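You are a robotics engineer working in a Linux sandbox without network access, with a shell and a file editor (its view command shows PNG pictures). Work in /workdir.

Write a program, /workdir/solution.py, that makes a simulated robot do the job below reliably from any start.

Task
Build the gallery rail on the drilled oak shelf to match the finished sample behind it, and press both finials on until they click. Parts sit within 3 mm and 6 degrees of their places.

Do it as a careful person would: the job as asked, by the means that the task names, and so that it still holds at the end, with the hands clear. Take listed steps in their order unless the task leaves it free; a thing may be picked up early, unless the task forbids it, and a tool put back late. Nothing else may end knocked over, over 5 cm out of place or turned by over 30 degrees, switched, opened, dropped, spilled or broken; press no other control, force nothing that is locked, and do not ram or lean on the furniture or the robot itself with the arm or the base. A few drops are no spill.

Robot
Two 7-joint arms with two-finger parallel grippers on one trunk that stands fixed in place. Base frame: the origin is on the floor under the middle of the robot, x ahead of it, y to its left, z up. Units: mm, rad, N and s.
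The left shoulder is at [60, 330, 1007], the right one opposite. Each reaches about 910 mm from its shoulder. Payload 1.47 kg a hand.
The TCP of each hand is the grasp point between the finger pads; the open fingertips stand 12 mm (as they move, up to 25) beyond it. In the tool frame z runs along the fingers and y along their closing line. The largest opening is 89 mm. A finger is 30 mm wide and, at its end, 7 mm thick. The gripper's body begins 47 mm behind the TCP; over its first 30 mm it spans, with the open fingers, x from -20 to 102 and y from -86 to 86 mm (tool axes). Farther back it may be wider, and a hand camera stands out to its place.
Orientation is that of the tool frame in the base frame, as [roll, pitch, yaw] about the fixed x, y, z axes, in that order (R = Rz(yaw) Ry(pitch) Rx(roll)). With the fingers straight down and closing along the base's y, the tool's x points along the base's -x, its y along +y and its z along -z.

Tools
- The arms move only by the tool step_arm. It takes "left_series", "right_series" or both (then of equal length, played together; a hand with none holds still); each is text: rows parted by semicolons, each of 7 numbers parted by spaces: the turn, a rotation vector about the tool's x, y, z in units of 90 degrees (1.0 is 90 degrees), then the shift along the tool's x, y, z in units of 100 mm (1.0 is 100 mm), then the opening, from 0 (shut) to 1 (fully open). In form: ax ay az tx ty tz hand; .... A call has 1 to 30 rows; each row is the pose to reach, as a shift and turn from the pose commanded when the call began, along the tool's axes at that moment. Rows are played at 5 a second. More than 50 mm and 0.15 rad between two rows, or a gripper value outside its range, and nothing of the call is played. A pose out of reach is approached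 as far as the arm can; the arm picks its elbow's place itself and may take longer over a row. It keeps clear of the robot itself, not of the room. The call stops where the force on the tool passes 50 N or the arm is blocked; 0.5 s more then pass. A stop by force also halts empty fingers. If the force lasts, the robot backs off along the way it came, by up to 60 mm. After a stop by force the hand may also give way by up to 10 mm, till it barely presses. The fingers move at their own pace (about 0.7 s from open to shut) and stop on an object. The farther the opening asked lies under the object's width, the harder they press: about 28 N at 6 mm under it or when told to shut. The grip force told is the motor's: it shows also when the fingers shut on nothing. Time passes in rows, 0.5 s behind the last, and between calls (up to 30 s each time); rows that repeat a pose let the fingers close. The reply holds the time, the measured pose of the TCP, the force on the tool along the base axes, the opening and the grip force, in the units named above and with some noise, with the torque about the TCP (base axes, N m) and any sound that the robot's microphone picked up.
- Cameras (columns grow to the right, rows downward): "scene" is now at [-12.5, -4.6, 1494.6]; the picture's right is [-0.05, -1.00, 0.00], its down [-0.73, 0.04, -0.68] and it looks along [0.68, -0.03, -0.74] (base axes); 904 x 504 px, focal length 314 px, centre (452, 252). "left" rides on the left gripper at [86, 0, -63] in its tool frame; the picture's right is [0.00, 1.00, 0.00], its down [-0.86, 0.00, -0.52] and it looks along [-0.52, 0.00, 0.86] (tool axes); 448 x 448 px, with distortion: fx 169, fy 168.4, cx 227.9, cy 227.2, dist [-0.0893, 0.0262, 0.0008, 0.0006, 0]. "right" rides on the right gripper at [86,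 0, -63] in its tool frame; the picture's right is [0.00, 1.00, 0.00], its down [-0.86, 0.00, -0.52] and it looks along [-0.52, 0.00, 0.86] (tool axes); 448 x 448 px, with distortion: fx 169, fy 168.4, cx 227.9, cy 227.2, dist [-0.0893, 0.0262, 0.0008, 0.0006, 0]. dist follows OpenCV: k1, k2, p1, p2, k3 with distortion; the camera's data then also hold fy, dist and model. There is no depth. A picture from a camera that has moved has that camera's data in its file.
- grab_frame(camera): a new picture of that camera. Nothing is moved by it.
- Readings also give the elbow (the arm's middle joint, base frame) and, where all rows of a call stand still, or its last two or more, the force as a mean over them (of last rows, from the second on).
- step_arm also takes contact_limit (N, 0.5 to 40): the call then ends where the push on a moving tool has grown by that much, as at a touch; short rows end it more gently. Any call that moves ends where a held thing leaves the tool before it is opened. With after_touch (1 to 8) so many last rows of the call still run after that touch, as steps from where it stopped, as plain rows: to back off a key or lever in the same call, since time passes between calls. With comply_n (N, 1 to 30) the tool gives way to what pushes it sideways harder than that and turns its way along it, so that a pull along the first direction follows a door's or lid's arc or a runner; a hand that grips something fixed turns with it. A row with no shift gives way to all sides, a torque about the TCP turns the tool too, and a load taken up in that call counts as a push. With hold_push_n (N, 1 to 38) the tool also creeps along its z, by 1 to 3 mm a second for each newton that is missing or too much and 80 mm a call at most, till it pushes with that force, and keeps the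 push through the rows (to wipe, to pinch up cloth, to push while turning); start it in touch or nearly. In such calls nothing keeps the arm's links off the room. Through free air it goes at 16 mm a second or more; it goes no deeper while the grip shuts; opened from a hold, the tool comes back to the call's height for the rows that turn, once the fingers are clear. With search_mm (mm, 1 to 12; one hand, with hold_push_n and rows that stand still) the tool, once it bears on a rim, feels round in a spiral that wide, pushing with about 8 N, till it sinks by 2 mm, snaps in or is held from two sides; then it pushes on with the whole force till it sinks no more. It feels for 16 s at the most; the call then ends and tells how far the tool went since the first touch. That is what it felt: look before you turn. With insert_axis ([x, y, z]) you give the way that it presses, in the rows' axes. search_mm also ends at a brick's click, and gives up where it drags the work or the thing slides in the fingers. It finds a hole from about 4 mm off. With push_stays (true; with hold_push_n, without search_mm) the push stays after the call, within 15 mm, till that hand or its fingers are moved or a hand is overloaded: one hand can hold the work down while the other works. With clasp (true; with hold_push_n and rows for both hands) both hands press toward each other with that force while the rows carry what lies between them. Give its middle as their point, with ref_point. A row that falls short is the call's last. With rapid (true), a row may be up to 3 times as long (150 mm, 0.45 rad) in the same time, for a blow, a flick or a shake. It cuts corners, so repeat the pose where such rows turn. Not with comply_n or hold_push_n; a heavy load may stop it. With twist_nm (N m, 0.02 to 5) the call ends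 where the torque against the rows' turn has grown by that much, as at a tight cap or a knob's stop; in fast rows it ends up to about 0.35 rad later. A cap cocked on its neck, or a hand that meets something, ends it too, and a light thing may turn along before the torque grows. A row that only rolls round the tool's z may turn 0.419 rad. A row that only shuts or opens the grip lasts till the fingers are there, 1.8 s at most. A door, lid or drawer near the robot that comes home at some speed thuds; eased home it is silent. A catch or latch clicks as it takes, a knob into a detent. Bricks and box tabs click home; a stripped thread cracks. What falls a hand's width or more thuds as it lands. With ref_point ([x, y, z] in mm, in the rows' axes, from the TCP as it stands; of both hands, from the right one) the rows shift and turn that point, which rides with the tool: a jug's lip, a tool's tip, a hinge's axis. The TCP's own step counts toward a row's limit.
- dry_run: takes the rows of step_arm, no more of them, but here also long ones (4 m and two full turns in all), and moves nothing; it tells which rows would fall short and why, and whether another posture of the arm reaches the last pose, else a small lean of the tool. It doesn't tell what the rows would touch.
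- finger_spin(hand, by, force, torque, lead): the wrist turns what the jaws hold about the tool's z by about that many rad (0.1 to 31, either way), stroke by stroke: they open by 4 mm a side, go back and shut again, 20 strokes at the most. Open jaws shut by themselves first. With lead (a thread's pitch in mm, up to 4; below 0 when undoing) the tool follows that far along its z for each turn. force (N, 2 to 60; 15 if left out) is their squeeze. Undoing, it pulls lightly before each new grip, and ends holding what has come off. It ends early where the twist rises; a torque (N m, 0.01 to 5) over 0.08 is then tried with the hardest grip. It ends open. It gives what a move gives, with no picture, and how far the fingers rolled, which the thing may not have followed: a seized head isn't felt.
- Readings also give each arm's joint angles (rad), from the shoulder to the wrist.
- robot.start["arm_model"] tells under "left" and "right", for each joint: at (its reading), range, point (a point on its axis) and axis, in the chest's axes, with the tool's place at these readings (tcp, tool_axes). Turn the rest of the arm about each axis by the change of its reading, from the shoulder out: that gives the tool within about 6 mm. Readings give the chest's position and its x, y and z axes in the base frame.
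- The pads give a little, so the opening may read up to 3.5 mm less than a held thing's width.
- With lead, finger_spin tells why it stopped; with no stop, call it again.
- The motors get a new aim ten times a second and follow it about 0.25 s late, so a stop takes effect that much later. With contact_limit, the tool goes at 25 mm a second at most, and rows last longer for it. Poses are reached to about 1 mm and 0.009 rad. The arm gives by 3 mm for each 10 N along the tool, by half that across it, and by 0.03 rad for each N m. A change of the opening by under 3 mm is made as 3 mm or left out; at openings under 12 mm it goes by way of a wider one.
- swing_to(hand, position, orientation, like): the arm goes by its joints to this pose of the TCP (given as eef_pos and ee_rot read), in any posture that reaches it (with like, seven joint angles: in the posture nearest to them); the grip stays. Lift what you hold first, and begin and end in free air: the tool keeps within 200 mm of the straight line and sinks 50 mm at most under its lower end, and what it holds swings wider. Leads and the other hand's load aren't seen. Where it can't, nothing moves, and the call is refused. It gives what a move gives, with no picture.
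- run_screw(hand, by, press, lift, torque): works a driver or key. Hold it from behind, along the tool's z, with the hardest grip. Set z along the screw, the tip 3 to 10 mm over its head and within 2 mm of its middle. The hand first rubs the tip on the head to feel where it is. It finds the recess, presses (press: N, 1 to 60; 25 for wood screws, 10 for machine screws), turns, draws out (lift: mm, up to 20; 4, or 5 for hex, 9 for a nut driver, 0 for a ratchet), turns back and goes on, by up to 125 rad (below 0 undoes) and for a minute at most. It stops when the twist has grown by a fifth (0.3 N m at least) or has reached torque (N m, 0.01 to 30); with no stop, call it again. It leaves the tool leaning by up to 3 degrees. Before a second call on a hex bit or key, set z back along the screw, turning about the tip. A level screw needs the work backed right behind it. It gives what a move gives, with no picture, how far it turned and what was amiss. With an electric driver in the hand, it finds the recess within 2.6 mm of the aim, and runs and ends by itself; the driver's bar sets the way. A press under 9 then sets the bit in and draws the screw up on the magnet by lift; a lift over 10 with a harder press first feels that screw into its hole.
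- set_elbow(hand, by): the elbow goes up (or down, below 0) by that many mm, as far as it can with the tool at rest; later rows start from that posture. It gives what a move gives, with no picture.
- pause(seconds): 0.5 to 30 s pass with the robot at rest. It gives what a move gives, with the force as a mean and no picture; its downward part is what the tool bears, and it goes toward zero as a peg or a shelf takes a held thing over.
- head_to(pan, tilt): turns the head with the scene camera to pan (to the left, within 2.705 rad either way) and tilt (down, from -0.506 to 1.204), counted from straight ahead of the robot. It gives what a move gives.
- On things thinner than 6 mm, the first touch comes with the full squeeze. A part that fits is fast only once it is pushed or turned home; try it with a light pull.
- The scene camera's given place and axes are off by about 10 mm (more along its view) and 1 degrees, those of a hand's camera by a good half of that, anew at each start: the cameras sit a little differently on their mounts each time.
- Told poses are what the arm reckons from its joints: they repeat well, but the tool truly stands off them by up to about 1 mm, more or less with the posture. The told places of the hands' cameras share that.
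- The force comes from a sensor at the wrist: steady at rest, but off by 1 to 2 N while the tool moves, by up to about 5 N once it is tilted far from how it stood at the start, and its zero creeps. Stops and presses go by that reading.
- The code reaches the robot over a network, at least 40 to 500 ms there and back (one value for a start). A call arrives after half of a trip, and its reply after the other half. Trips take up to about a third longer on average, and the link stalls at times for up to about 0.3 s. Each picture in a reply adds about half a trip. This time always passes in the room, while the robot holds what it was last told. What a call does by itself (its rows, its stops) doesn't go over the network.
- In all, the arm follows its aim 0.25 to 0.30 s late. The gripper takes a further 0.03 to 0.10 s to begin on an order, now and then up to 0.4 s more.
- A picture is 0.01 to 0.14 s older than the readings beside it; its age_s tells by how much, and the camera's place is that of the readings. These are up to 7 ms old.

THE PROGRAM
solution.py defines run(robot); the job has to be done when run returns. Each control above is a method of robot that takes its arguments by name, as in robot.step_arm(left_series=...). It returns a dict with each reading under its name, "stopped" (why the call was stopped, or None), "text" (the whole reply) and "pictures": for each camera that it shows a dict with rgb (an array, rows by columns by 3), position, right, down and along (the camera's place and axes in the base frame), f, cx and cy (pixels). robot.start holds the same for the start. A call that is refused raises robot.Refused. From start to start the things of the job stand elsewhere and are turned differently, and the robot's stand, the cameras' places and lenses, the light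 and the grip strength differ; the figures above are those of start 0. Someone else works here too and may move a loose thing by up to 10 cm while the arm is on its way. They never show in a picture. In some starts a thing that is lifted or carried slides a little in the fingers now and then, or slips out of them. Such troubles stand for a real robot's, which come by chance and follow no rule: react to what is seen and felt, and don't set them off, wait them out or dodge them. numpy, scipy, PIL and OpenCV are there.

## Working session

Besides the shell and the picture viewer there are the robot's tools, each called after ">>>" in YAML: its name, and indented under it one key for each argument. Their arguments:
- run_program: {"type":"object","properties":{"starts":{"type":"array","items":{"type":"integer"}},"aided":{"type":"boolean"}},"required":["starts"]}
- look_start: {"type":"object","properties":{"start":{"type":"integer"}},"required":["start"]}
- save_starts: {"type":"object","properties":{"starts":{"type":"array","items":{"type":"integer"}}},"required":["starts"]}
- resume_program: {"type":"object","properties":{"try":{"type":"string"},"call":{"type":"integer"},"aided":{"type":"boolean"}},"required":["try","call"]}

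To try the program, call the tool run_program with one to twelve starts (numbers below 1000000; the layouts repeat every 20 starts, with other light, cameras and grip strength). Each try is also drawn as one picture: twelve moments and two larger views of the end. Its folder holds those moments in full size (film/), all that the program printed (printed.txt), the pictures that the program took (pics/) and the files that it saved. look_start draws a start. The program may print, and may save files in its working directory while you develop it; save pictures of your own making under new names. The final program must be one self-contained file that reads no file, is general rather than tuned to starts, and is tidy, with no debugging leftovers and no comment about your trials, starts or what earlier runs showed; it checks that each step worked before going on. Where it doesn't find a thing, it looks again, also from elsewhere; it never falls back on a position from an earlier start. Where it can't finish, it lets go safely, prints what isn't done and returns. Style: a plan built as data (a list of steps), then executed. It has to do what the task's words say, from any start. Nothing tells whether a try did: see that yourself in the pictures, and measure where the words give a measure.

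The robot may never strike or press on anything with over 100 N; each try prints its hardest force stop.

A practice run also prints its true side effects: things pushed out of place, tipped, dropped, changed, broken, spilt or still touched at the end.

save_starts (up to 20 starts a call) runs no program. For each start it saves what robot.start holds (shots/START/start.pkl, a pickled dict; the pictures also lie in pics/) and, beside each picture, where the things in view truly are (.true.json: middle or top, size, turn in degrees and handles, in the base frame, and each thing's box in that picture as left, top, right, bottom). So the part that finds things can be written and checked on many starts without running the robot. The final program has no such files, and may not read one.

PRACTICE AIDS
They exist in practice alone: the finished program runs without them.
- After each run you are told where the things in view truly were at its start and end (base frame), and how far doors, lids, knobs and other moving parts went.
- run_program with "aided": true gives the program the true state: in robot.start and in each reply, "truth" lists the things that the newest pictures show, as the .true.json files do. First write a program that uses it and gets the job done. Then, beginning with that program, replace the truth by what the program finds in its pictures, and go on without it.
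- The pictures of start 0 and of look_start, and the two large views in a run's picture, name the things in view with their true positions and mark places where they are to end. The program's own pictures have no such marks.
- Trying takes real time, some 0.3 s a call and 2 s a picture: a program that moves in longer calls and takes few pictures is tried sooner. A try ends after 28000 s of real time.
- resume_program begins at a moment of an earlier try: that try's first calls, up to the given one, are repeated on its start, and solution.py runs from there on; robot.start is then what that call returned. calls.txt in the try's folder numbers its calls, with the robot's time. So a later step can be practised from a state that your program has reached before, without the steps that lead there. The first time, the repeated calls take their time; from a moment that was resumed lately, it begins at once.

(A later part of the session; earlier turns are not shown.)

```bash
cd /workdir; cat dev/src/40_* dev/src/45_* dev/src/50_*
```

```text
# ---------------------------------------------------------------- seeing

class View:
    """A picture from a hand's camera, balanced so that the table is grey and wood is red minus blue."""

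    def __init__(self, arm, picture):
        self.arm, self.tool, self.lens = arm, arm.pose, picture
        self.hand = hand_boxes(arm.opening)[:9]
        rgb = cv2.GaussianBlur(np.float32(picture["rgb"]), (0, 0), 0.7)
        pixels = rgb[::4, ::4].reshape(-1, 3)
        bright = pixels.max(axis=1)
        grey = pixels[(np.ptp(pixels, axis=1) < 0.25 * bright) & (bright > 30) & (bright < 200)]
        self.rgb = rgb * np.float32(80 / np.median(grey[:, 1]) / np.median(grey / grey[:, 1:2], axis=0))
        self.wood = self.rgb[..., 0] - self.rgb[..., 2]

    @property
    def camera(self):
        return self.tool @ self.arm.mount

    def project(self, points):
        """Pixels of points that are given in the camera's frame."""
        x, y = np.moveaxis(np.clip(points[..., :2] / np.maximum(points[..., 2:], 1e-3), -2.5, 2.5), -1, 0)
        k1, k2, p1, p2, k3 = self.lens["dist"]
        r2 = x * x + y * y
        radial = 1 + r2 * (k1 + r2 * (k2 + r2 * k3))
        column = self.lens["f"] * (x * radial + 2 * p1 * x * y + p2 * (r2 + 2 * x * x)) + self.lens["cx"]
        row = self.lens["fy"] * (y * radial + 2 * p2 * x * y + p1 * (r2 + 2 * y * y)) + self.lens["cy"]
        return np.stack([column, row], axis=-1)

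    def pixels(self, points):
        return self.project(place(inv(self.camera), points))

    def shows(self, points, margin=2.0):
        """Which points lie in the picture and clear of the hand."""
        pixels = self.pixels(points)
        inside = ((pixels > 4) & (pixels < np.array(self.wood.shape[::-1]) - 5)).all(axis=-1)
        return inside & ~crosses(self.arm.mount[:3, 3], place(inv(self.tool), points), self.hand, margin)


def sample(image, pixels):
    return cv2.remap(image, np.float32(pixels), None, cv2.INTER_CUBIC, borderMode=cv2.BORDER_REPLICATE)


Marks = namedtuple("Marks", "view points pixels normals offsets clear")


def find_edges(view, thing, pose, others, span):
    """Looks across the expected outline, span pixels to either side, for where the wood ends."""
    eye = view.camera[:3, 3]
    local, tangents, in_hole = thing.kind.outline(place(inv(pose), eye[None])[0], pose[2, :3])
    points = place(pose, local)
    keep = view.shows(points)
    for other in others:
        back = inv(other.pose)
        keep &= ~crosses(place(back, eye[None])[0], place(back, points), other.kind.boxes, 2.0,
                         np.where(in_hole, 1.0 if other.kind.round else 0.97, np.inf))
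    if keep.sum() < 4:
        return None
    pixels = view.pixels(points[keep])
    normals = unit(view.pixels(place(pose, (local + 0.3 * tangents)[keep])) - pixels) @ [[0, 1], [-1, 0]]
    steps = np.arange(-span - 2, span + 2.1, 0.5)
    profiles = sample(view.wood, pixels[:, None] + steps[:, None] * normals[:, None])
    drops, steps = profiles[:, :-4] - profiles[:, 4:], steps[2:-2]
    best = 2 + np.argmax((drops * (1 - 0.4 * (steps / span) ** 2))[:, 2:-2], axis=1)
    around = best[:, None] + np.arange(-2, 3)
    peak = np.take_along_axis(drops, around, axis=1)
    slope, curve = peak @ [-2, -1, 0, 1, 2] / 10, peak @ [-2, 1, 2, 1, -2] / 7
    shift = slope / np.maximum(curve, 1e-3)
    clear = (peak[:, 2] > 7) & (abs(shift) < 1.2)
    return Marks(view, local[keep], pixels, normals, steps[best] + 0.5 * np.clip(shift, -1, 1), clear)


def fit(thing, views, others, spread, pivot=None, spans=(8, 4, 2, 2), mount_spread=None):
    """The pose at which a thing's outline meets the edges in the views, and the share of the outline that does.

    spread tells how far it may shift and turn about the pivot; with mount_spread the camera's seat is fitted too.
    """
    pivot = frame(thing.middle) if pivot is None else pivot
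    arm, start, seat = views[0].arm, inv(pivot) @ thing.pose, views[0].arm.mount
    guess, share = np.zeros(7 if mount_spread is None else 13), 0.0

    def apply(values):
        if mount_spread is not None:
            arm.mount = seat @ nudge(values[7:] * mount_spread)
        return pivot @ nudge(values[1:7] * spread) @ start

    def misses(values):
        pose, swell = apply(values), 0.3 * values[0]
        return np.concatenate([
            (dot(m.view.pixels(place(pose, m.points)) - m.pixels, m.normals)[:, 0] + swell - m.offsets)
            for m in marks])

    for span in spans:
        marks = [find_edges(view, thing, apply(guess), others, span) for view in views]
        marks = [m for m in marks if m]
        if not marks:
            break
        clear, tolerance = np.concatenate([m.clear for m in marks]), span / 4

        def residuals(values):
            error = misses(values)[clear] / tolerance
            return np.r_[np.sign(error) * np.sqrt(np.log1p(error ** 2)), values]

        guess = least_squares(residuals, guess, max_nfev=15, xtol=1e-4, ftol=1e-4).x
        share = np.sum(clear * np.exp(-misses(guess) ** 2 / 2)) / max(len(clear), 25)
    return apply(guess), share


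LOOSE = np.array([10, 10, 1.0, 0.1, 0.1, 20])
ASLANT = np.array([10, 10, 1.0, 0.3, 0.3, 10])
UNMOVED = np.array([1.2, 1.2, 1.0, 0.3, 0.3, 0.15])
AREA, CELL = np.array([[496, -640], [900, 640]]), 2.0
CHART_SHAPE = tuple(np.int32((AREA[1] - AREA[0]) / CELL))


def best_fit(kind, poses, views, others, spread, **options):
    """Of several guesses at a thing's pose, the one that fits best."""
    fits = [fit(Thing(kind, pose), views, others, spread, **options) for pose in poses]
    return max(fits, key=lambda found: found[1])


def plan_view(views, height):
    """The work area from straight above, as colours; each spot comes from the views that look down on it most."""
    x, y = np.meshgrid(*(np.arange(low, high, CELL) for low, high in AREA.T), indexing="ij")
    points = np.stack([x, y, np.full_like(x, height)], axis=-1).reshape(-1, 3)
    total, weights = 0.0, 1e-12
    for view in views:
        steep = -unit(points - view.camera[:3, 3])[:, 2:]
        weight = (view.shows(points, 4.0)[:, None] * steep ** 24).reshape(*x.shape, 1)
        total = total + weight * sample(view.rgb, view.pixels(points).reshape(*x.shape, 2))
        weights = weights + weight
    return np.float32(total / weights)


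def woodiness(rgb):
    return np.clip(((rgb[..., 0] - rgb[..., 2]) / (rgb[..., 0] + rgb[..., 2] + 10) - 0.06) / 0.08, 0, 1)


def redness(rgb):
    """About 0 for oak and for grey, 0.03 and more for the dark wood."""
    return rgb @ np.float32([1, -2, 1]) / (rgb.sum(axis=-1) + 40)


def to_cells(points):
    return (points[..., :2] - AREA[0]) / CELL


def look_up(chart, points):
    cells = np.clip(to_cells(points) + 0.5, 0, np.subtract(CHART_SHAPE, 1)).astype(int)
    return chart[cells[..., 0], cells[..., 1]]


def paint(chart, cells, value, margin):
    """Fills the hull of some cells, and a margin of cells round it."""
    hull = cv2.convexHull(np.int32(np.round(np.clip(cells[:, ::-1], -5000, 5000))))
    cv2.fillConvexPoly(chart, hull, value)
    cv2.polylines(chart, [hull], True, value, int(2 * margin) + 1)


def blank(chart, thing, margin):
    """Wipes a thing off a chart of the work area."""
    paint(chart, to_cells(thing.corners), 0, margin / CELL)


def match(chart, length, width):
    """Where on the chart a patch of this size stands out best: score, middle and direction."""
    size = int((np.hypot(length, width) / 2 + 14) / CELL)
    x, y = np.meshgrid(*[np.arange(-size, size + 1) * CELL] * 2, indexing="ij")
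    found = []
    for yaw in np.arange(0, 180, 3 if length > 100 else 15):
        turned = (x + 1j * y) * np.exp(-1j * np.radians(yaw))
        outside = np.maximum(abs(turned.real) - length / 2, abs(turned.imag) - width / 2)
        inner, ring = (outside < -2) & (outside > -30), (outside > 3) & (outside < 11)
        scores = cv2.filter2D(chart, -1, np.float32(inner / inner.sum() - ring / ring.sum()),
                              borderType=cv2.BORDER_CONSTANT)
        cell = np.unravel_index(np.argmax(scores), scores.shape)
        found.append((scores[cell], AREA[0] + CELL * np.array(cell), yaw))
    return max(found, key=lambda entry: entry[0])


# ---------------------------------------------------------------- searching for a part that may lie anywhere

UNSEEN = 0.3


def relief_of(things, table):
    """A chart of the heights of some things."""
    chart = np.full(CHART_SHAPE, table, np.float32)
    solids = [place(thing.pose, corners(box)) for thing in things for box in thing.kind.boxes]
    for solid in sorted(solids, key=lambda solid: solid[:, 2].max()):
        paint(chart, to_cells(solid), float(solid[:, 2].max()), 0)
    return chart


def poses_of(spots):
    """The poses of spots given as x, y, z, yaw and slope."""
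    poses = np.tile(np.eye(4), (len(spots), 1, 1))
    poses[:, :3, :3] = Rotation.from_euler("ZY", spots[:, 3:] * [1, -1], degrees=True).as_matrix()
    poses[:, :3, 3] = spots[:, :3]
    return poses


class Sight:
    """A view as a camera looking straight down would have it, with the tops of the known things that it shows.

    The edges and holes of known things of like colour could pass for a missing part, so they count as hidden.
    """
    SIZE, FOCUS = 480, 200.0

    def __init__(self, view, dark, things):
        self.eye = view.camera[:3, 3]
        slopes = (np.moveaxis(np.indices((self.SIZE, self.SIZE)), 0, -1) - self.SIZE / 2) / self.FOCUS
        points = self.eye + 300 * np.dstack([slopes, -np.ones(slopes.shape[:2])])
        rgb = sample(view.rgb, view.pixels(points))
        if dark:
            self.tone = np.maximum(cv2.GaussianBlur(redness(rgb), (0, 0), 1.3), -0.01) / 0.025
        else:
            self.tone = np.log(np.maximum(rgb[..., 0] - rgb[..., 2], 18) + 10) / 0.13
        self.tops = np.zeros_like(self.tone)
        for thing in sorted(things, key=lambda thing: thing.corners[:, 2].max()):
            top, shape = thing.corners[:, 2].max(), self.spread(thing.corners)
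            if dark and not thing.kind.dark:
                paint(self.tops, shape, top - 8, 0)
                continue
            paint(self.tops, shape, top if thing.pegged else np.inf, 2)
            if thing.kind not in PARTS:
                face = thing.kind.corners[1::2] - (3, 3, 0) * np.sign(thing.kind.corners[1::2])
                paint(self.tops, self.spread(place(thing.pose, face)), top, 0)
                for hole in place(thing.pose, thing.kind.holes):
                    paint(self.tops, self.spread(hole[None]), np.inf, 4)
        shown = view.shows(points[::4, ::4].reshape(-1, 3), 4.0).reshape(self.SIZE // 4, -1)
        self.tops[~ndimage.binary_erosion(shown).repeat(4, axis=0).repeat(4, axis=1)] = np.inf

    def spread(self, points):
        return (points[..., :2] - self.eye[:2]) * (self.FOCUS / (self.eye[2] - points[..., 2:])) + self.SIZE / 2

    def read(self, points):
        """The tone at points, and whether no known thing is in their way."""
        cell = tuple(np.moveaxis(np.clip(self.spread(points) + 0.5, 0, self.SIZE - 1).astype(int), -1, 0))
        return self.tone[cell], self.tops[cell] < points[..., 2] - 2


class Search:
    """Tries out where a part of some kind may lie, on the table or on the known things."""

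    def __init__(self, kind, views, things, table):
        self.kind, self.sights = kind, [Sight(view, kind.dark, things) for view in views]
        low = [thing for thing in things if thing.corners[:, 2].max() < table + 45]
        self.reliefs = [relief_of(low, table)] + [relief_of(things, table)] * (not kind.round)
        self.length = np.ptp(place(kind.beds[-1], kind.corners)[:, 0])

    def keel(self, bed):
        """Points along the part's underside."""
        solid = place(bed, self.kind.skin)
        stations = np.arange(solid[:, 0].min() + 2, solid[:, 0].max(), 5)
        return np.array([(x, 0, solid[abs(solid[:, 0] - x) < 5.1, 2].min()) for x in stations])

    def rest(self, spots, keel, relief):
        """The spots with the height and slope at which the part comes to rest there."""
        need = look_up(relief, place(poses_of(spots * [1, 1, 0, 1, 0]), keel)) - keel[:, 2]
        slopes = np.array([0, -2, 2, -4, 4, -7, 7, -10, 10, -14, 14, -19, 19, -25, 25, -32, 32])
        heights = np.stack([(need - np.tan(np.radians(slope)) * keel[:, 0]).max(axis=1) for slope in slopes], axis=1)
        best = np.argmin(heights + 0.05 * abs(slopes), axis=1)
        return np.c_[spots[:, :2], heights[np.arange(len(spots)), best], spots[:, 3], slopes[best]]

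    def evidence(self, poses, bed, count=200):
        """How well the views show the part's outline at each of a stack of places for its bed; 1 is best."""
        points, tangents, in_hole = self.kind.outline(place(inv(bed), 2000 * UP[None])[0], bed[2, :3])
        every = len(points) // count + 1
        points, in_hole = place(bed, points[::every]), in_hole[::every]
        outward = unit(np.cross(tangents[::every] @ bed[:3, :3].T, UP))
        pairs = np.float32(np.vstack([points - 3 * outward, points + 2 * outward]))
        lines = np.array([sight.eye - poses[:, :3, 3] for sight in self.sights])
        weights = (lines[..., 2] / dot(lines, lines)[..., 0]) ** 4
        weights /= weights.max(axis=0)
        total, seen = np.full((2, len(poses), len(points)), 0.05) * [[[UNSEEN]], [[1]]]
        for sight, weight in zip(self.sights, weights):
            near = weight > 0.15
            tone, clear = sight.read(place(np.float32(poses[near]), pairs))
            clear = clear.reshape(-1, 2, len(points)).all(axis=1) * weight[near, None]
            total[near] += clear * np.clip(tone[:, :len(points)] - tone[:, len(points):], -0.5, 1)
            seen[near] += clear
        each = total / seen
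        flanks = [each[:, ~in_hole & (side * outward[:, 1] > 0.5)].mean(axis=1) for side in (-1, 1)]
        return (np.minimum(*flanks) + each.mean(axis=1)) / 2

    def sweep(self, cells, bed):
        """The best spots among all directions at some cells, and their scores."""
        keel, found = self.keel(bed), []
        turn = 360 if self.kind is POST else 180
        for yaw in np.arange(0, turn, min(600 / self.length, 30)):
            along = cells @ [np.cos(np.radians(yaw)), np.sin(np.radians(yaw))]
            some = cells if self.kind.round else cells[along % (self.length / 8) < 4.5]
            spots = np.c_[some, np.zeros((len(some), 3)) + (0, yaw, 0)]
            for relief in self.reliefs:
                spots = self.rest(spots, keel, relief)
                found.append(np.c_[spots, self.evidence(poses_of(spots), bed, 36)])
        found = np.vstack(found)
        return found[np.argsort(-found[:, 5])[:3000], :5]

    def hone(self, spot, bed, shift=4.0):
        """The best spot near a given one, and its score. A long part may also lean on something unknown."""
        keel, chance = self.keel(bed), np.random.default_rng(0)
        spread = np.array([1, 1, 1, 150 / self.length, 150 / self.length])
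        slide = np.array([np.cos(np.radians(spot[3])), np.sin(np.radians(spot[3])), 0, 0, 0]) * self.length / 60
        spots, every = spot[None], 1 if self.kind is FINIAL else 2
        for size in shift * 0.7 ** np.arange(7):
            steps = chance.normal(size=(400, 5)) * spread + chance.normal(size=(400, 1)) * slide
            spots = np.vstack([spots, spots[np.arange(400) % len(spots)] + size * steps])
            spots[:, 4] = np.clip(spots[:, 4], -38, 38)
            resting = self.rest(spots, keel, self.reliefs[0])
            spots[::every] = resting[::every]
            under = place(poses_of(spots), keel)
            spots[:, 2] += np.maximum(0, (look_up(self.reliefs[0], under) - under[..., 2]).max(axis=1))
            scores = self.evidence(poses_of(spots), bed, 100) - 0.05 * np.tanh((spots[:, 2] - resting[:, 2]) / 4)
            spots = spots[np.argsort(-scores)[:15]].repeat(2, axis=0)
        return scores.max(), spots[0]

    def leads(self, cells, count):
        """The likeliest spots, best first."""
        spots, found = self.sweep(cells, self.kind.beds[0]), []
        while len(spots) and len(found) < 3 * count:
            found.append(max((self.hone(spots[0], bed) for bed in self.kind.beds[:2]), key=lambda lead: lead[0]))
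            spots = spots[norm(spots[:, :2] - spots[0, :2], axis=1) > self.length / 4]
        found.sort(key=lambda lead: -lead[0])
        return [(score, spot) for i, (score, spot) in enumerate(found)
                if all(norm(spot[:2] - other[:2]) > 12 for _, other in found[:i])][:count]


# ---------------------------------------------------------------- grips

Grip = namedtuple("Grip", "local cost width gap")
SPINS = np.array([frame(yaw=yaw) for yaw in range(0, 360, 10)])
OPEN_BY, TIPPED = 16.0, 22.0


def pad_grip(width, point, lean, depth, aside=0.0, yaw=0.0, roll=0.0):
    """The tool's pose on a part that has the point on the pads, depth behind their tips."""
    return tool(point, yaw, lean, roll) @ frame((-aside, 0, depth - fingertip(width)))


def low_grip(width, along, lean, yaw=0.0):
    """A grip on a low part, with the pads' lowest corner just above its foot."""
    tilt, side = np.radians(max(abs(lean), 1)), np.copysign(1, lean)
    inward = min(15 * np.cos(tilt), 11 / np.tan(2 * tilt))
    return frame((along, 0, 2.0), yaw) @ pad_grip(width, (-side * inward, 0, 0), lean, 0, -15 * side)


def stations(kind):
    return (-30, -10, 10, 30, 50) if kind is SHORT_RAIL else range(-144, 145, 36)


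def fine_grips(kind, upright):
    """The ways to hold a well measured part so that it can be put in its place, each with its drawback."""
    width = kind.width
    if kind is FINIAL and upright:
        ways = [(low_grip(width, 0, lean), ((lean - 10) / 35) ** 2) for lean in (0, 10, 20, 28, 35, 42)]
    elif kind is FINIAL:
        ways = [(pad_grip(width, (0, 0, 13), 82, 5.5, -2.5), 0.0)]
    elif kind in PEGS and upright:
        point = (0, 0, 33 if kind is SPINDLE else 24)
        ways = [(pad_grip(width, point, lean, 0), ((lean - 12) / 30) ** 2) for lean in (5, 12, 20, 27, 34, 41, 48)]
    elif kind in PEGS:
        ways = [(pad_grip(width, (0, 0, 42), lean, 3.5, 9), 1.0) for lean in (68, 76)]
    else:
        choices = [(x, yaw, lean, (x / 120) ** 2 + ((lean - 10) / 45) ** 2)
                   for x in stations(kind) for yaw in (0, 180) for lean in (-30, -15, 0, 15, 25, 35, 45)]
        ways = [(low_grip(width, x, lean, yaw), cost) for x, yaw, lean, cost in choices]
        ways += [(pad_grip(width, (x, 0, 7), lean, 10, 0, yaw, roll), cost + 5) for x, yaw, lean, cost in choices
                 for roll in (-35, 35) if kind is LONG_RAIL and abs(lean) < 30]
    return [Grip(local, cost, width, width + OPEN_BY) for local, cost in ways]


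def rough_grips(kind, bed):
    """The ways to get hold of a part at all, wherever it lies: across it, askew or, a peg, by its ends."""
    length, width, _ = np.ptp(place(bed, kind.corners), axis=0)
    if kind is FINIAL:
        askew = 2 * (length > width + 1) * abs(RING[::2, 1])
        ways = [(low_grip(width, 0, lean, yaw), (lean / 45) ** 2 + cost, width, length)
                for yaw, cost in zip(range(0, 360, 30), askew) for lean in (0, 20, 35, 50)]
    else:
        places, skews = ((-18, 0, 18), (0, -20, 20, -35, 35)) if kind.round else (stations(kind), (0,))
        ways = [(low_grip(width, x, lean, yaw + skew), (3 * x / length) ** 2 + (lean / 45) ** 2 + abs(skew) / 25,
                 width, width / np.cos(np.radians(skew)) + 30 * np.tan(np.radians(abs(skew))))
                for x, lean, yaw, skew in itertools.product(places, (-30, -15, 0, 15, 30, 45), (0, 180), skews)]
    if kind in PEGS:
        ways += [(frame((0, y, 0)) @ low_grip(length, 0, lean, yaw), 2 + (lean / 45) ** 2, length, length)
                 for y in (-11, 0, 11) for lean in (0, 20) for yaw in (-90, 90)]
    return [Grip(inv(bed) @ local, cost + squeeze, held, min(span + spare, FULL_GAP))
            for local, cost, held, span in ways for spare, squeeze in ((OPEN_BY, 0.0), (OPEN_BY / 2, 1.0))]


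def pushing_grips(thing, ahead):
    """The ways to set the shut fingertips just behind a part, to push it along the x axis of a pose under it."""
    ways, solid = [], place(inv(ahead), thing.corners)
    fingers = np.vstack([lattice(box, 4) for box in hand_boxes(0)[[0, 1, 4, 5]]])
    for yaw, lean, roll in itertools.product(range(0, 360, 90), (-20, 0, 20, 35), (-35, -20, 0, 20, 35)):
        points = place(tool(0, yaw, lean, roll), fingers)
        lift = 4.5 - points[:, 2].min()
        tips = points[points[:, 2] + lift < solid[:, 2].max() + 4]
        for side in np.linspace(-1, 1, 7):
            aside = side * (13 if yaw % 180 else 7) - tips[:, 1].mean()
            pose = tool((solid[:, 0].min() - 4 - tips[:, 0].max(), aside, lift), yaw, lean, roll)
            ways.append(Grip(inv(thing.pose) @ ahead @ pose, norm([lean / 40, roll / 30, side * 0.7]) ** 2, 0, 0))
    return ways


def passing_grips(rail, sign, yaw):
    """The grips of giver and taker for a quarter turn of a rail, and the bed that it then has."""
    def across(bed, along):
        width = np.ptp(place(bed, rail.kind.corners)[:, 1])
        local = inv(bed) @ low_grip(width, along * np.cos(np.radians(yaw)), 0, yaw)
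        return Grip(local, 0.0, width, width + OPEN_BY)

    give = across(rail.bed, -28)
    turned = max(rail.kind.beds, key=lambda bed: sign * bed[2, :3] @ give.local[:3, 1])
    return give, across(turned, 28), turned


def tipped(thing):
    """A finial leaning on the rim of its foot, from where it rights itself."""
    return Thing(thing.kind, thing.pose @ frame((0, 0, thing.kind.radius * np.sin(np.radians(TIPPED))), 0, -TIPPED))


def readings(thing):
    """A lying spindle has its top at whichever end suits."""
    if thing.kind is not SPINDLE or thing.upright:
        return [thing]
    return [thing, Thing(SPINDLE, frame(thing.middle, 180) @ frame(-thing.middle) @ thing.pose)]


def standings(thing):
    """The poses that count as the same: a round part on its foot may be turned any way."""
    if not (thing.kind.round and thing.upright) or thing.rough:
        return thing.pose[None]
    origin = frame(thing.pose[:3, 3])
    return origin @ SPINS @ inv(origin) @ thing.pose
```

```bash
cd /workdir; cat dev/src/60_* dev/src/70_*
```

```text
# ---------------------------------------------------------------- the bench: what is where

TABLE_GUESS, TABLE_END, CLUTTER_HEIGHT = 740.0, 210.0, 110.0
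TRACE, FAINT, HUNCH, SURE = 0.38, 0.45, 0.62, 0.85


class Bench:
    """Finds the parts and keeps track of them."""

    def __init__(self, robot):
        self.arms = [Arm(robot, "left"), Arm(robot, "right")]
        self.things, self.shelf, self.rack = [], None, None
        self.table, self.clutter = TABLE_GUESS, np.zeros(CHART_SHAPE, bool)
        self.failed_grips, self.used_spots = [], []

    @property
    def resting(self):
        return [thing for thing in self.things if not isinstance(thing.carrier, Arm)]

    @property
    def floor(self):
        """The height that an empty hand keeps above on its way."""
        return max([self.table + 90] + [thing.corners[:, 2].max() for thing in self.resting]) + 14

    def relief(self):
        """The chart of heights that a loaded hand keeps above on its way."""
        chart = np.maximum(relief_of(self.resting, self.table), self.table + CLUTTER_HEIGHT * self.clutter)
        return ndimage.maximum_filter(chart, 13) + 12

    @property
    def open_table(self):
        """The chart of where parts can lie: off the clutter, and short of the table's end beyond the rack."""
        return ~self.clutter & (np.arange(*AREA[:, 1], CELL) < self.rack.middle[1] + TABLE_END)

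    def others(self, thing):
        return [other for other in self.things if other is not thing]

    def use(self, arm):
        for other in self.arms:
            if other is not arm:
                other.park(self.floor)

    def look_from(self, arm, position, yaw=None, lean=20):
        self.use(arm)
        position = np.array(position, float)
        pose = arm.eye(position, arm.bearing(position) if yaw is None else yaw, lean)
        arm.travel(pose, min(self.floor, pose[2, 3]), FULL_GAP)
        return arm.look()

    def overview(self, arm, shift=0.0):
        return [self.look_from(arm, (640 + shift, arm.sign * y + shift, self.table + 300)) for y in (400, 130)]

    @staticmethod
    def nearest(views, point, count=1):
        """The views of one camera that show a point best."""
        views = sorted(views, key=lambda view: norm(view.camera[:3, 3] - point) + 1e3 * ~view.shows(point[None])[0])
        return [view for view in views if view.arm is views[0].arm][:count]

    # ------------------------------------------------------------ the first look

    def survey(self):
        """Finds the shelf, fits each camera's seat on it, then finds the rack and all parts."""
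        for arm in self.arms:
            arm.park(self.floor)
        views = [view for arm in self.arms for view in self.calibrate(arm)]
        for shift in (40, -40, None):
            if self.find_rack(views):
                break
            if shift is None:
                raise Trouble("the rack was not found")
            views = [view for arm in self.arms for view in self.overview(arm, shift)]
        self.map_clutter(views, 50)
        self.find_missing(views)
        self.map_clutter(views, 10)

    def calibrate(self, arm):
        for shift in (0, 40, -40):
            views = self.overview(arm, shift)
            level = self.table + SHELF_HEIGHT
            _, middle, yaw = match(woodiness(plan_view(views, level)), 160, 400)
            guesses = [frame((*middle, level), yaw + turn) for turn in (0, 180)]
            pose, share = best_fit(SHELF, guesses, views[1:], [], np.array([20, 20, 20, 1, 1, 5]), spans=(16, 8, 4, 2))
            note("shelf", steps_of(pose), share)  #D
            if share > 0.8:
                break
        else:
            raise Trouble("the shelf was not found")
        shelf, side = Thing(SHELF, frame((*pose[:2, 3], level), heading(pose[:, 0]))), arm.sign
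        close = [self.look_from(arm, shelf.pose[:3, 3] + (x, side * y, z), side * yaw, lean)
                 for x, y, z, yaw, lean in ((-70, 20, 210, -20, 20), (-30, 60, 190, 65, 15),
                                            (0, 80, 170, -15, -12), (-50, 90, 210, -95, 42))]
        shelf.local, share = fit(shelf, views[1:] + close, [], np.array([10, 10, 10, 0.2, 0.2, 5]),
                                 spans=(16, 8, 4, 2, 2), mount_spread=np.array([8, 8, 15, 1, 1, 1]))
        note("calibrated", arm.side, steps_of(shelf.pose), share, steps_of(arm.mount))  #D
        if share < 0.7:
            raise Trouble(f"the {arm.side} camera could not be fitted to the shelf")
        if self.shelf is None:
            self.shelf, self.table = shelf, shelf.pose[2, 3] - SHELF_HEIGHT
            self.things.append(shelf)
        else:
            arm.offset = self.shelf.pose[:3, 3] - shelf.pose[:3, 3]
            arm.aim = frame(arm.offset) @ arm.aim
            arm.read(arm.reply)
            for view in views:
                view.tool = frame(arm.offset) @ view.tool
        return views

    def find_rack(self, views):
        """Finds the rack, and tells the dark posts in it from the spindles."""
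        chart = woodiness(plan_view(views, self.table + RACK_HEIGHT))
        blank(chart, self.shelf, 7)
        _, middle, yaw = match(chart, 84, 200)
        self.rack = Thing(RACK, frame((*middle, self.table + RACK_HEIGHT), yaw))
        pegs = [Thing(POST, frame(hole), self.rack) for hole in RACK_HOLES]
        view, = self.nearest(views, self.rack.middle)
        self.rack.local, share = fit(self.rack, [view], pegs, LOOSE)
        note("rack", steps_of(self.rack.pose), share)  #D
        if share < 0.6:
            return False
        light = [sample(view.rgb, view.pixels(place(peg.pose, np.outer((38, 42, 46), UP)))[None])[..., 0].mean()
                 for peg in pegs]
        note("peg light", np.array(light))  #D
        for index in np.argsort(light)[PARTS[POST]:]:
            pegs[index].kind = SPINDLE
        self.things += [self.rack] + pegs
        return True

    def map_clutter(self, views, least):
        """Charts whatever is at least so wide and is neither table, mat nor a known thing."""
        rgb = plan_view(views, self.table)
        clutter = np.uint8((woodiness(rgb) > 0.8) | (rgb[..., 1] > 1.6 * np.median(rgb[..., 1])))
        for thing in self.things:
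            blank(clutter, thing, 35)
        self.clutter = cv2.morphologyEx(clutter, cv2.MORPH_OPEN, np.ones([int(least / CELL)] * 2, np.uint8)) > 0

    def room(self, points, ignore=None):
        """How far points on the table lie from anything that is not bare table."""
        bare = np.uint8(self.open_table)
        for thing in self.others(ignore):
            blank(bare, thing, 0)
        return look_up(ndimage.distance_transform_edt(np.pad(bare[1:-1, 1:-1], 1)) * CELL, points)

    # ------------------------------------------------------------ looking again

    def grounded(self, kind, pose):
        return raised(pose, max(0, self.table - place(pose, kind.corners)[:, 2].min()))

    def refresh(self, thing, views):
        """Measures a loose part anew; tells whether it is about where it was believed to be."""
        pose, share = fit(thing, views, self.others(thing), LOOSE)
        note("refresh", thing.kind.name, steps_of(frame(-thing.middle) @ pose @ inv(thing.pose) @ frame(thing.middle)), share)  #D
        found = share > (0.4 if thing.carrier else 0.7)
        if found:
            thing.put(self.grounded(thing.kind, pose), thing.carrier)
        return found

    def refresh_base(self, base, views, point):
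        """The same for shelf or rack, exact at one point: the camera may be a little off in height and tilt.

        A view may show only one edge, so the base is taken to have moved far only if that fits clearly better.
        """
        pivot = frame(point)
        near, far = (fit(base, views, self.others(base), spread, pivot) for spread in (UNMOVED, ASLANT))
        pose, share = far if far[1] > near[1] + 0.04 else near
        step = steps_of(inv(pivot) @ pose @ inv(base.pose) @ pivot)
        note("refresh", base.kind.name, step, share)  #D
        if share > 0.4:
            base.local = pivot @ nudge(step * [1, 1, 0, 0, 0, 1]) @ inv(pivot) @ base.pose
        return share > 0.4

    @staticmethod
    def is_there(thing, views):
        """Whether a peg hides the dark dot of its hole, or a finial the pale rail round its pin."""
        rings = [thing.pose[:3, 3] + np.c_[radius * RING[::2], np.zeros(12)] for radius in (1.2, 6.8)]
        colours = [sample(view.rgb, view.pixels(np.array(rings))) for view in views
                   if view.shows(rings[0]).all() and unit(view.camera[:3, 3] - rings[0][0])[2] > 0.6]
        if thing.kind is FINIAL:
            signs = [np.median(redness(outer) / outer[:, 1]) / 0.0002 for _, outer in colours]
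        else:
            signs = [np.median(inner[:, 0]) / np.sort(outer[:, 0])[2] / 0.62 for inner, outer in colours]
        note("   there?", thing.kind.name, thing.pose[:3, 3], np.array(signs))  #D
        return not signs or np.median(signs) > 1

    def free_holes(self, kind):
        """The spots in the shelf and the rack that no peg is known to stand in."""
        spots = [Thing(kind, frame(hole), base) for base, holes in ((self.shelf, SHELF.holes), (self.rack, RACK_HOLES))
                 for hole in holes]
        return [spot for spot in spots if not any(thing.pegged and same_place(thing, spot) for thing in self.things)]

    def take_stock(self, shift, seats):
        """Looks the whole bench over, forgets the parts that are gone and searches for all that are missing."""
        views = []
        for arm in sorted(self.arms, key=lambda arm: arm.parked):
            spots = [self.shelf.middle + (0, arm.sign * y, 0) for y in (20, 130)]
            spots += [self.rack.middle] if self.rack.middle[1] * arm.sign > 0 else []
            views += [self.look_from(arm, (x + shift / 2, y + shift / 2, self.floor + 112)) for x, y, _ in spots]
            views += self.overview(arm, shift)
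        for base in (self.shelf, self.rack):
            self.find_base(base, views)
        self.things = [thing for thing in self.things if thing.kind not in PARTS or self.confirm(thing, views)]
        self.find_missing(views, seats)

    def confirm(self, thing, views):
        """Whether a part is still where it was believed to be; a loose one is measured anew."""
        near = self.nearest(views, thing.middle, 2)
        if thing.rough or not thing.carrier:
            return not thing.rough and self.refresh(thing, near)
        if thing.kind.round:
            return self.is_there(thing, views if thing.pegged else near)
        return fit(thing, near, self.others(thing), LOOSE)[1] > 0.4

    def find_base(self, base, views):
        """Follows the shelf or the rack to where it now stands."""
        if self.refresh_base(base, self.nearest(views, base.middle, 2), base.middle):
            return
        chart = woodiness(plan_view(views, base.pose[2, 3]))
        blank(chart, self.rack if base is self.shelf else self.shelf, 7)
        _, middle, yaw = match(chart, *np.ptp(base.kind.corners, axis=0)[:2])
        before, turn = base.local, wrap(2 * (yaw - heading(base.pose[:, 0]))) / 2
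        base.local = frame((*middle, before[2, 3]), heading(before[:, 0]) + turn)
        if not self.refresh_base(base, self.nearest(views, base.middle, 2), base.middle):
            base.local = before
            raise Trouble(f"the {base.kind.name} was not found")

    def find_missing(self, views, seats=()):
        """Searches for the parts that are not accounted for, the large ones first."""
        wood = np.max([woodiness(plan_view(views, self.table + height)) for height in (10, 30)], axis=0) > 0.5
        wood &= ndimage.binary_erosion(self.open_table, iterations=8, border_value=1)
        cells = AREA[0] + 2 * CELL * np.argwhere(wood[::2, ::2])
        for kind, count in PARTS.items():
            for _ in range(count - sum(thing.kind is kind for thing in self.things)):
                self.find(kind, views, cells, [seat for seat in seats if seat.kind is kind])

    def find(self, kind, views, cells, seats):
        """Follows up the leads to one part. It may also have dropped into a hole, or onto one of the seats."""
        if kind in PEGS:
            seats = [spot for spot in self.free_holes(kind) if self.is_there(spot, views)]
        elif kind is FINIAL:
            seats = [seat for seat in seats if self.is_there(seat, self.nearest(views, seat.middle, 2))]
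        found = [(HUNCH, Thing(kind, seat.local, seat.carrier, rough=not kind.round)) for seat in seats]
        for lead, spot in Search(kind, views, self.things, self.table).leads(cells, 4):
            if lead > TRACE:
                score, thing = self.examine(kind, spot)
                note("lead", kind.name, lead, spot, "->", score, thing.middle, thing.pose[2, :3], "rough" * thing.rough)  #D
                found += [(score, thing)] if score > FAINT else []
                if score - self.doubt(thing) > SURE:
                    break
        if found:
            self.things.append(max(found, key=lambda lead: lead[0] - self.doubt(lead[1]))[1])
        note("FOUND" if found else "NOT FOUND", kind.name, self.things[-1].middle, self.things[-1].carrier and "seat")  #D

    def doubt(self, thing):
        """Grows with each time that the fingers failed to take something at about that place."""
        return 0.09 * sum(norm(pose[:2, 3] - thing.middle[:2]) < 45 for pose in self.failed_grips)

    def examine(self, kind, spot):
        """Looks at a lead from close by: how sure it is that the part lies there, and the part as measured."""
        arm = min(self.arms, key=lambda arm: norm(arm.shoulder - spot[:3]))
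        views = [self.look_from(arm, (*(spot[:2] + 45 * side), self.floor + 112)) for side in RING[4::8]]
        search = Search(kind, views, self.things, self.table)
        (score, spot), bed = max(((search.hone(spot, bed), bed) for bed in kind.beds), key=lambda lead: lead[0][0])
        thing = Thing(kind, poses_of(spot[None])[0] @ bed, rough=True)
        if spot[2] - self.table < (20 if kind.round else 6) and (kind.round or abs(spot[4]) < 900 / search.length):
            shifts = PITCH * np.arange(-2, 3) if kind is LONG_RAIL else [0]
            turns = [0] if kind is LONG_RAIL else range(0, 360, 45 if kind is FINIAL else 180)
            guesses = [frame((*spot[:2], self.table), spot[3] + turn) @ frame((shift, 0, 0)) @ bed
                       for bed, shift, turn in itertools.product(kind.beds, shifts, turns)]
            pose, share = best_fit(kind, guesses, views, self.things, LOOSE, spans=(6, 3, 2, 2))
            note("   fit", share, pose[2])  #D
            if share > 0.75 and place(pose, kind.corners)[:, 2].min() < self.table + 5:
                return 1.0, Thing(kind, self.grounded(kind, pose))
        return score, thing


# ---------------------------------------------------------------- choosing arm, grip and way

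Leg = namedtuple("Leg", "cost arm thing grip start goal spot", defaults=[None] * 6)
HOVER, RELAY_COST = 55.0, 2.0


def cheapest(legs):
    return min(legs, key=lambda leg: leg.cost, default=Leg(np.inf))


class Planner(Bench):
    """Finds the easiest way to move a part. A leg is one move with one grip, from where it is to a spot."""

    def crowding(self, tools, thing, width, gap):
        """How little room the hand has round a thing at each of a stack of tool poses; infinite if it has none."""
        hand = place(tools, np.vstack([corners(box) for box in (*hand_boxes(gap)[:8], *hand_boxes(width))]))
        clear = hand[..., 2] - self.table
        for plank in (other for other in self.others(thing) if not other.kind.round):
            clear = np.minimum(clear, box_distance(place(inv(plank.pose), hand), plank.kind.boxes))
        free = (clear[:, :128].min(axis=1) > 1.2) & (clear[:, 128:].min(axis=1) > 6)
        cost = np.where(free, 0.0, np.inf)
        solid = np.vstack([place(other.pose, other.kind.skin) for other in self.others(thing)])
        coarse = self.clutter[::4, ::4]
        cells = AREA[0] + CELL * 4 * np.argwhere(coarse & ~ndimage.binary_erosion(coarse))
        unknown = np.vstack([np.c_[cells, np.full(len(cells), self.table + height)] for height in (50, 100, 150)])
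        for points, least, wanted in ((solid, 1.5, 8.0), (unknown, -np.inf, 12.0)):
            points = points[box_distance(points[:, :2], [np.percentile(tools[:, :2, 3], (0, 100), axis=0)]) < 170]
            if len(points) and free.any():
                in_tool = place(np.float32(inv(tools[free])), np.float32(points))
                space = box_distance(in_tool, hand_boxes(gap)).min(axis=1)
                cost[free] += np.where(space < least, np.inf, np.minimum(np.maximum(0, 1 - space / wanted) ** 2, 3))
        return cost

    def access(self, thing, spot, ways):
        """For each arm and grip, how awkward it is to hold the thing at a spot, and the tool's best pose for it."""
        tools = standings(spot)[None] @ np.array([way.local for way in ways])[:, None]
        strain = np.array([np.maximum(arm.strain(tools), arm.strain(raised(tools, HOVER))) for arm in self.arms])
        cost = np.where(strain > 1.5, np.inf, strain + [(arm.posture(tools)[2] / 200) ** 2 for arm in self.arms])
        for size in {(way.width, way.gap) for way in ways}:
            chosen = np.isfinite(cost).any(axis=0) & np.array([[(way.width, way.gap) == size] for way in ways])
            if chosen.any():
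                cost[:, chosen] += self.crowding(tools[chosen], thing, *size)
        return cost.min(axis=2), tools[np.arange(len(ways)), cost.argmin(axis=2)]

    def legs(self, thing, starts, ways, ends, only=None):
        """The easiest leg from each start to one of the ends, given as (spot, cost of going on from there)."""
        ends = [(spot, rest) for spot, rest in ends if rest < np.inf]
        if not (ends and ways):
            return [Leg(np.inf)] * len(starts)
        tips = thing.kind is FINIAL and not starts[0].upright and not ends[0][0].rough
        arrivals = [self.access(thing, tipped(spot) if tips else spot, ways) for spot, _ in ends]
        onward = np.array([cost + rest for (cost, _), (_, rest) in zip(arrivals, ends)]) + [way.cost for way in ways]
        found = []
        for start in starts:
            cost, takes = self.access(thing, start, ways)
            cost[[only not in (None, arm) for arm in self.arms]] = np.inf
            total = cost + self.misgiving(takes) + onward
            end, arm, way = np.unravel_index(np.argmin(total), total.shape)
            grip, spot = ways[way]._replace(local=inv(start.pose) @ takes[arm, way]), ends[end][0]
            goal = Thing(thing.kind, None)
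            goal.put(arrivals[end][1][arm, way] @ inv(grip.local), spot.carrier)
            found.append(Leg(total.min(), self.arms[arm], thing, grip, start, goal, spot))
        return found

    def misgiving(self, tools):
        """A cost for the tool poses that are much like one at which a grip failed."""
        return sum(2.0 * (norm((tools - pose)[..., :3, :] * [25, 25, 25, 1], axis=(-2, -1)) < 12)
                   for pose in self.failed_grips)

    def routes(self, thing, starts, goals, relay=True):
        """The first leg of the easiest way to one of the goals, from each of some spots that the thing may have."""
        ends = [(goal, 0.0) for goal in goals if thing.kind is not FINIAL or starts[0].upright]
        stops = self.stops(thing) if relay else []
        if stops:
            ends += [(stop, RELAY_COST + leg.cost) for stop, leg in zip(stops, self.routes(thing, stops, goals, False))]
        return self.legs(thing, starts, fine_grips(thing.kind, starts[0].upright), ends)

    def stops(self, thing):
        """Where a part can be set down on its way, to be taken anew."""
        kind = thing.kind
        if kind is LONG_RAIL:
            height = PEG_BODY + RAIL_HEIGHT * 0.75
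            return [Thing(kind, frame((x, 5, height), 90, 1.1), self.shelf) for x in (0, 30, 55)]
        if kind is FINIAL:
            points = np.array([(x, y, self.table) for x in (540, 590) for y in range(-160, 161, 80)])
            return [Thing(kind, frame(point)) for point in points[self.room(points, thing) > 35]]
        spots = self.free_holes(kind) if kind in PEGS else [
            Thing(kind, frame((18 * np.cos(np.radians(yaw)) ** 2, y, 0), yaw), self.shelf)
            for y in (-72, 0, 72) for yaw in range(0, 360, 30)]
        return [spot for spot in spots if self.is_free(spot, self.others(thing))]

    @staticmethod
    def is_free(spot, things):
        return all(distance(thing, spot) > 6 for thing in things if thing.kind in PARTS)

    def table_spots(self, thing, bed):
        """Roomy spots on the bare table, left, right and midway, for a part on one of its beds, with their costs."""
        yaws, zones = range(0, 360, 30), np.arange(-450, 451, 25)[:36].reshape(3, -1)
        poses = np.array([[[frame((x, y, self.table), yaw) for x in range(535, 760, 20) for y in zone]
                           for zone in zones] for yaw in yaws]) @ bed
        room = self.room(place(poses, thing.kind.skin[::4]), thing).min(axis=-1)
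        way = norm(poses[..., :3, 3] - thing.pose[:3, 3], axis=-1)
        cost = np.where(room > 10, 3 * np.maximum(0, 1 - room / 50) ** 2 + way / 500, np.inf)
        cost += np.maximum(0, poses[..., 0, 3] - 620) / 300
        cost += sum(norm(poses[..., :3, 3] - spot.pose[:3, 3], axis=-1) < 60 for spot in self.used_spots)
        return [(Thing(thing.kind, row[np.argmin(costs)], rough=True), costs.min())
                for row, costs in zip(poses.reshape(-1, *poses.shape[2:]), cost.reshape(-1, cost.shape[2]))
                if costs.min() < np.inf]

    def table_leg(self, thing, bed, ways, goals, arm=None):
        """The easiest leg onto the bare table, to a spot from where the part can be brought on."""
        ends = self.table_spots(thing, bed)
        spots = [spot for spot, _ in ends]
        if not spots:
            return Leg(np.inf)
        onward = [self.handover(thing, spot)[0] for spot in spots] if spots[0].overturned else \
            self.routes(thing, spots, goals)
        ends = [(spot, cost + min(leg.cost, 15)) for (spot, cost), leg in zip(ends, onward)]
        return self.legs(thing, [Thing(thing.kind, thing.pose, rough=True)], ways, ends, arm)[0]

    def push_leg(self, thing):
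        """The easiest way to push a part out of a tight place, to where the fingers get round it."""
        grips, level, legs = rough_grips(thing.kind, thing.bed), thing.pose @ inv(thing.bed), []
        least = {other: min(distance(thing, other), 0) - 2 for other in self.others(thing)}
        for yaw in heading(level[:, 0]) + np.arange(0, 360, 90):
            ahead, ends = frame(level[:3, 3], yaw), []
            track = [Thing(thing.kind, frame(step * ahead[:3, 0]) @ thing.pose, rough=True)
                     for step in range(0, 131, 10)]
            for count, spot in enumerate(track):
                if spot.middle[0] < 520 or any(distance(spot, other) < least[other] for other in least):
                    break
                if count in (1, 2, 3, 4, 6, 9, 13):
                    cost = self.access(thing, spot, grips)[0] + [grip.cost for grip in grips]
                    ends.append((spot, np.sort(cost, axis=None)[3] + count / 10))
            legs += self.legs(thing, track[:1], pushing_grips(thing, ahead), ends)
        return cheapest(legs)

    def handover(self, rail, spot):
        """How best to take a rail at a spot so that passing it on turns it upward; the taker's grip; the new bed."""
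        found = []
        for (index, giver), yaw in itertools.product(enumerate(self.arms), (0, 180)):
            give, take, turned = passing_grips(spot, giver.sign, yaw)
            if turned[2, 2] > spot.bed[2, 2] + 0.5:
                found.append((Leg(self.access(rail, spot, [give])[0][index, 0], giver, rail, give), take, turned))
        return min(found, key=lambda option: option[0].cost)
```

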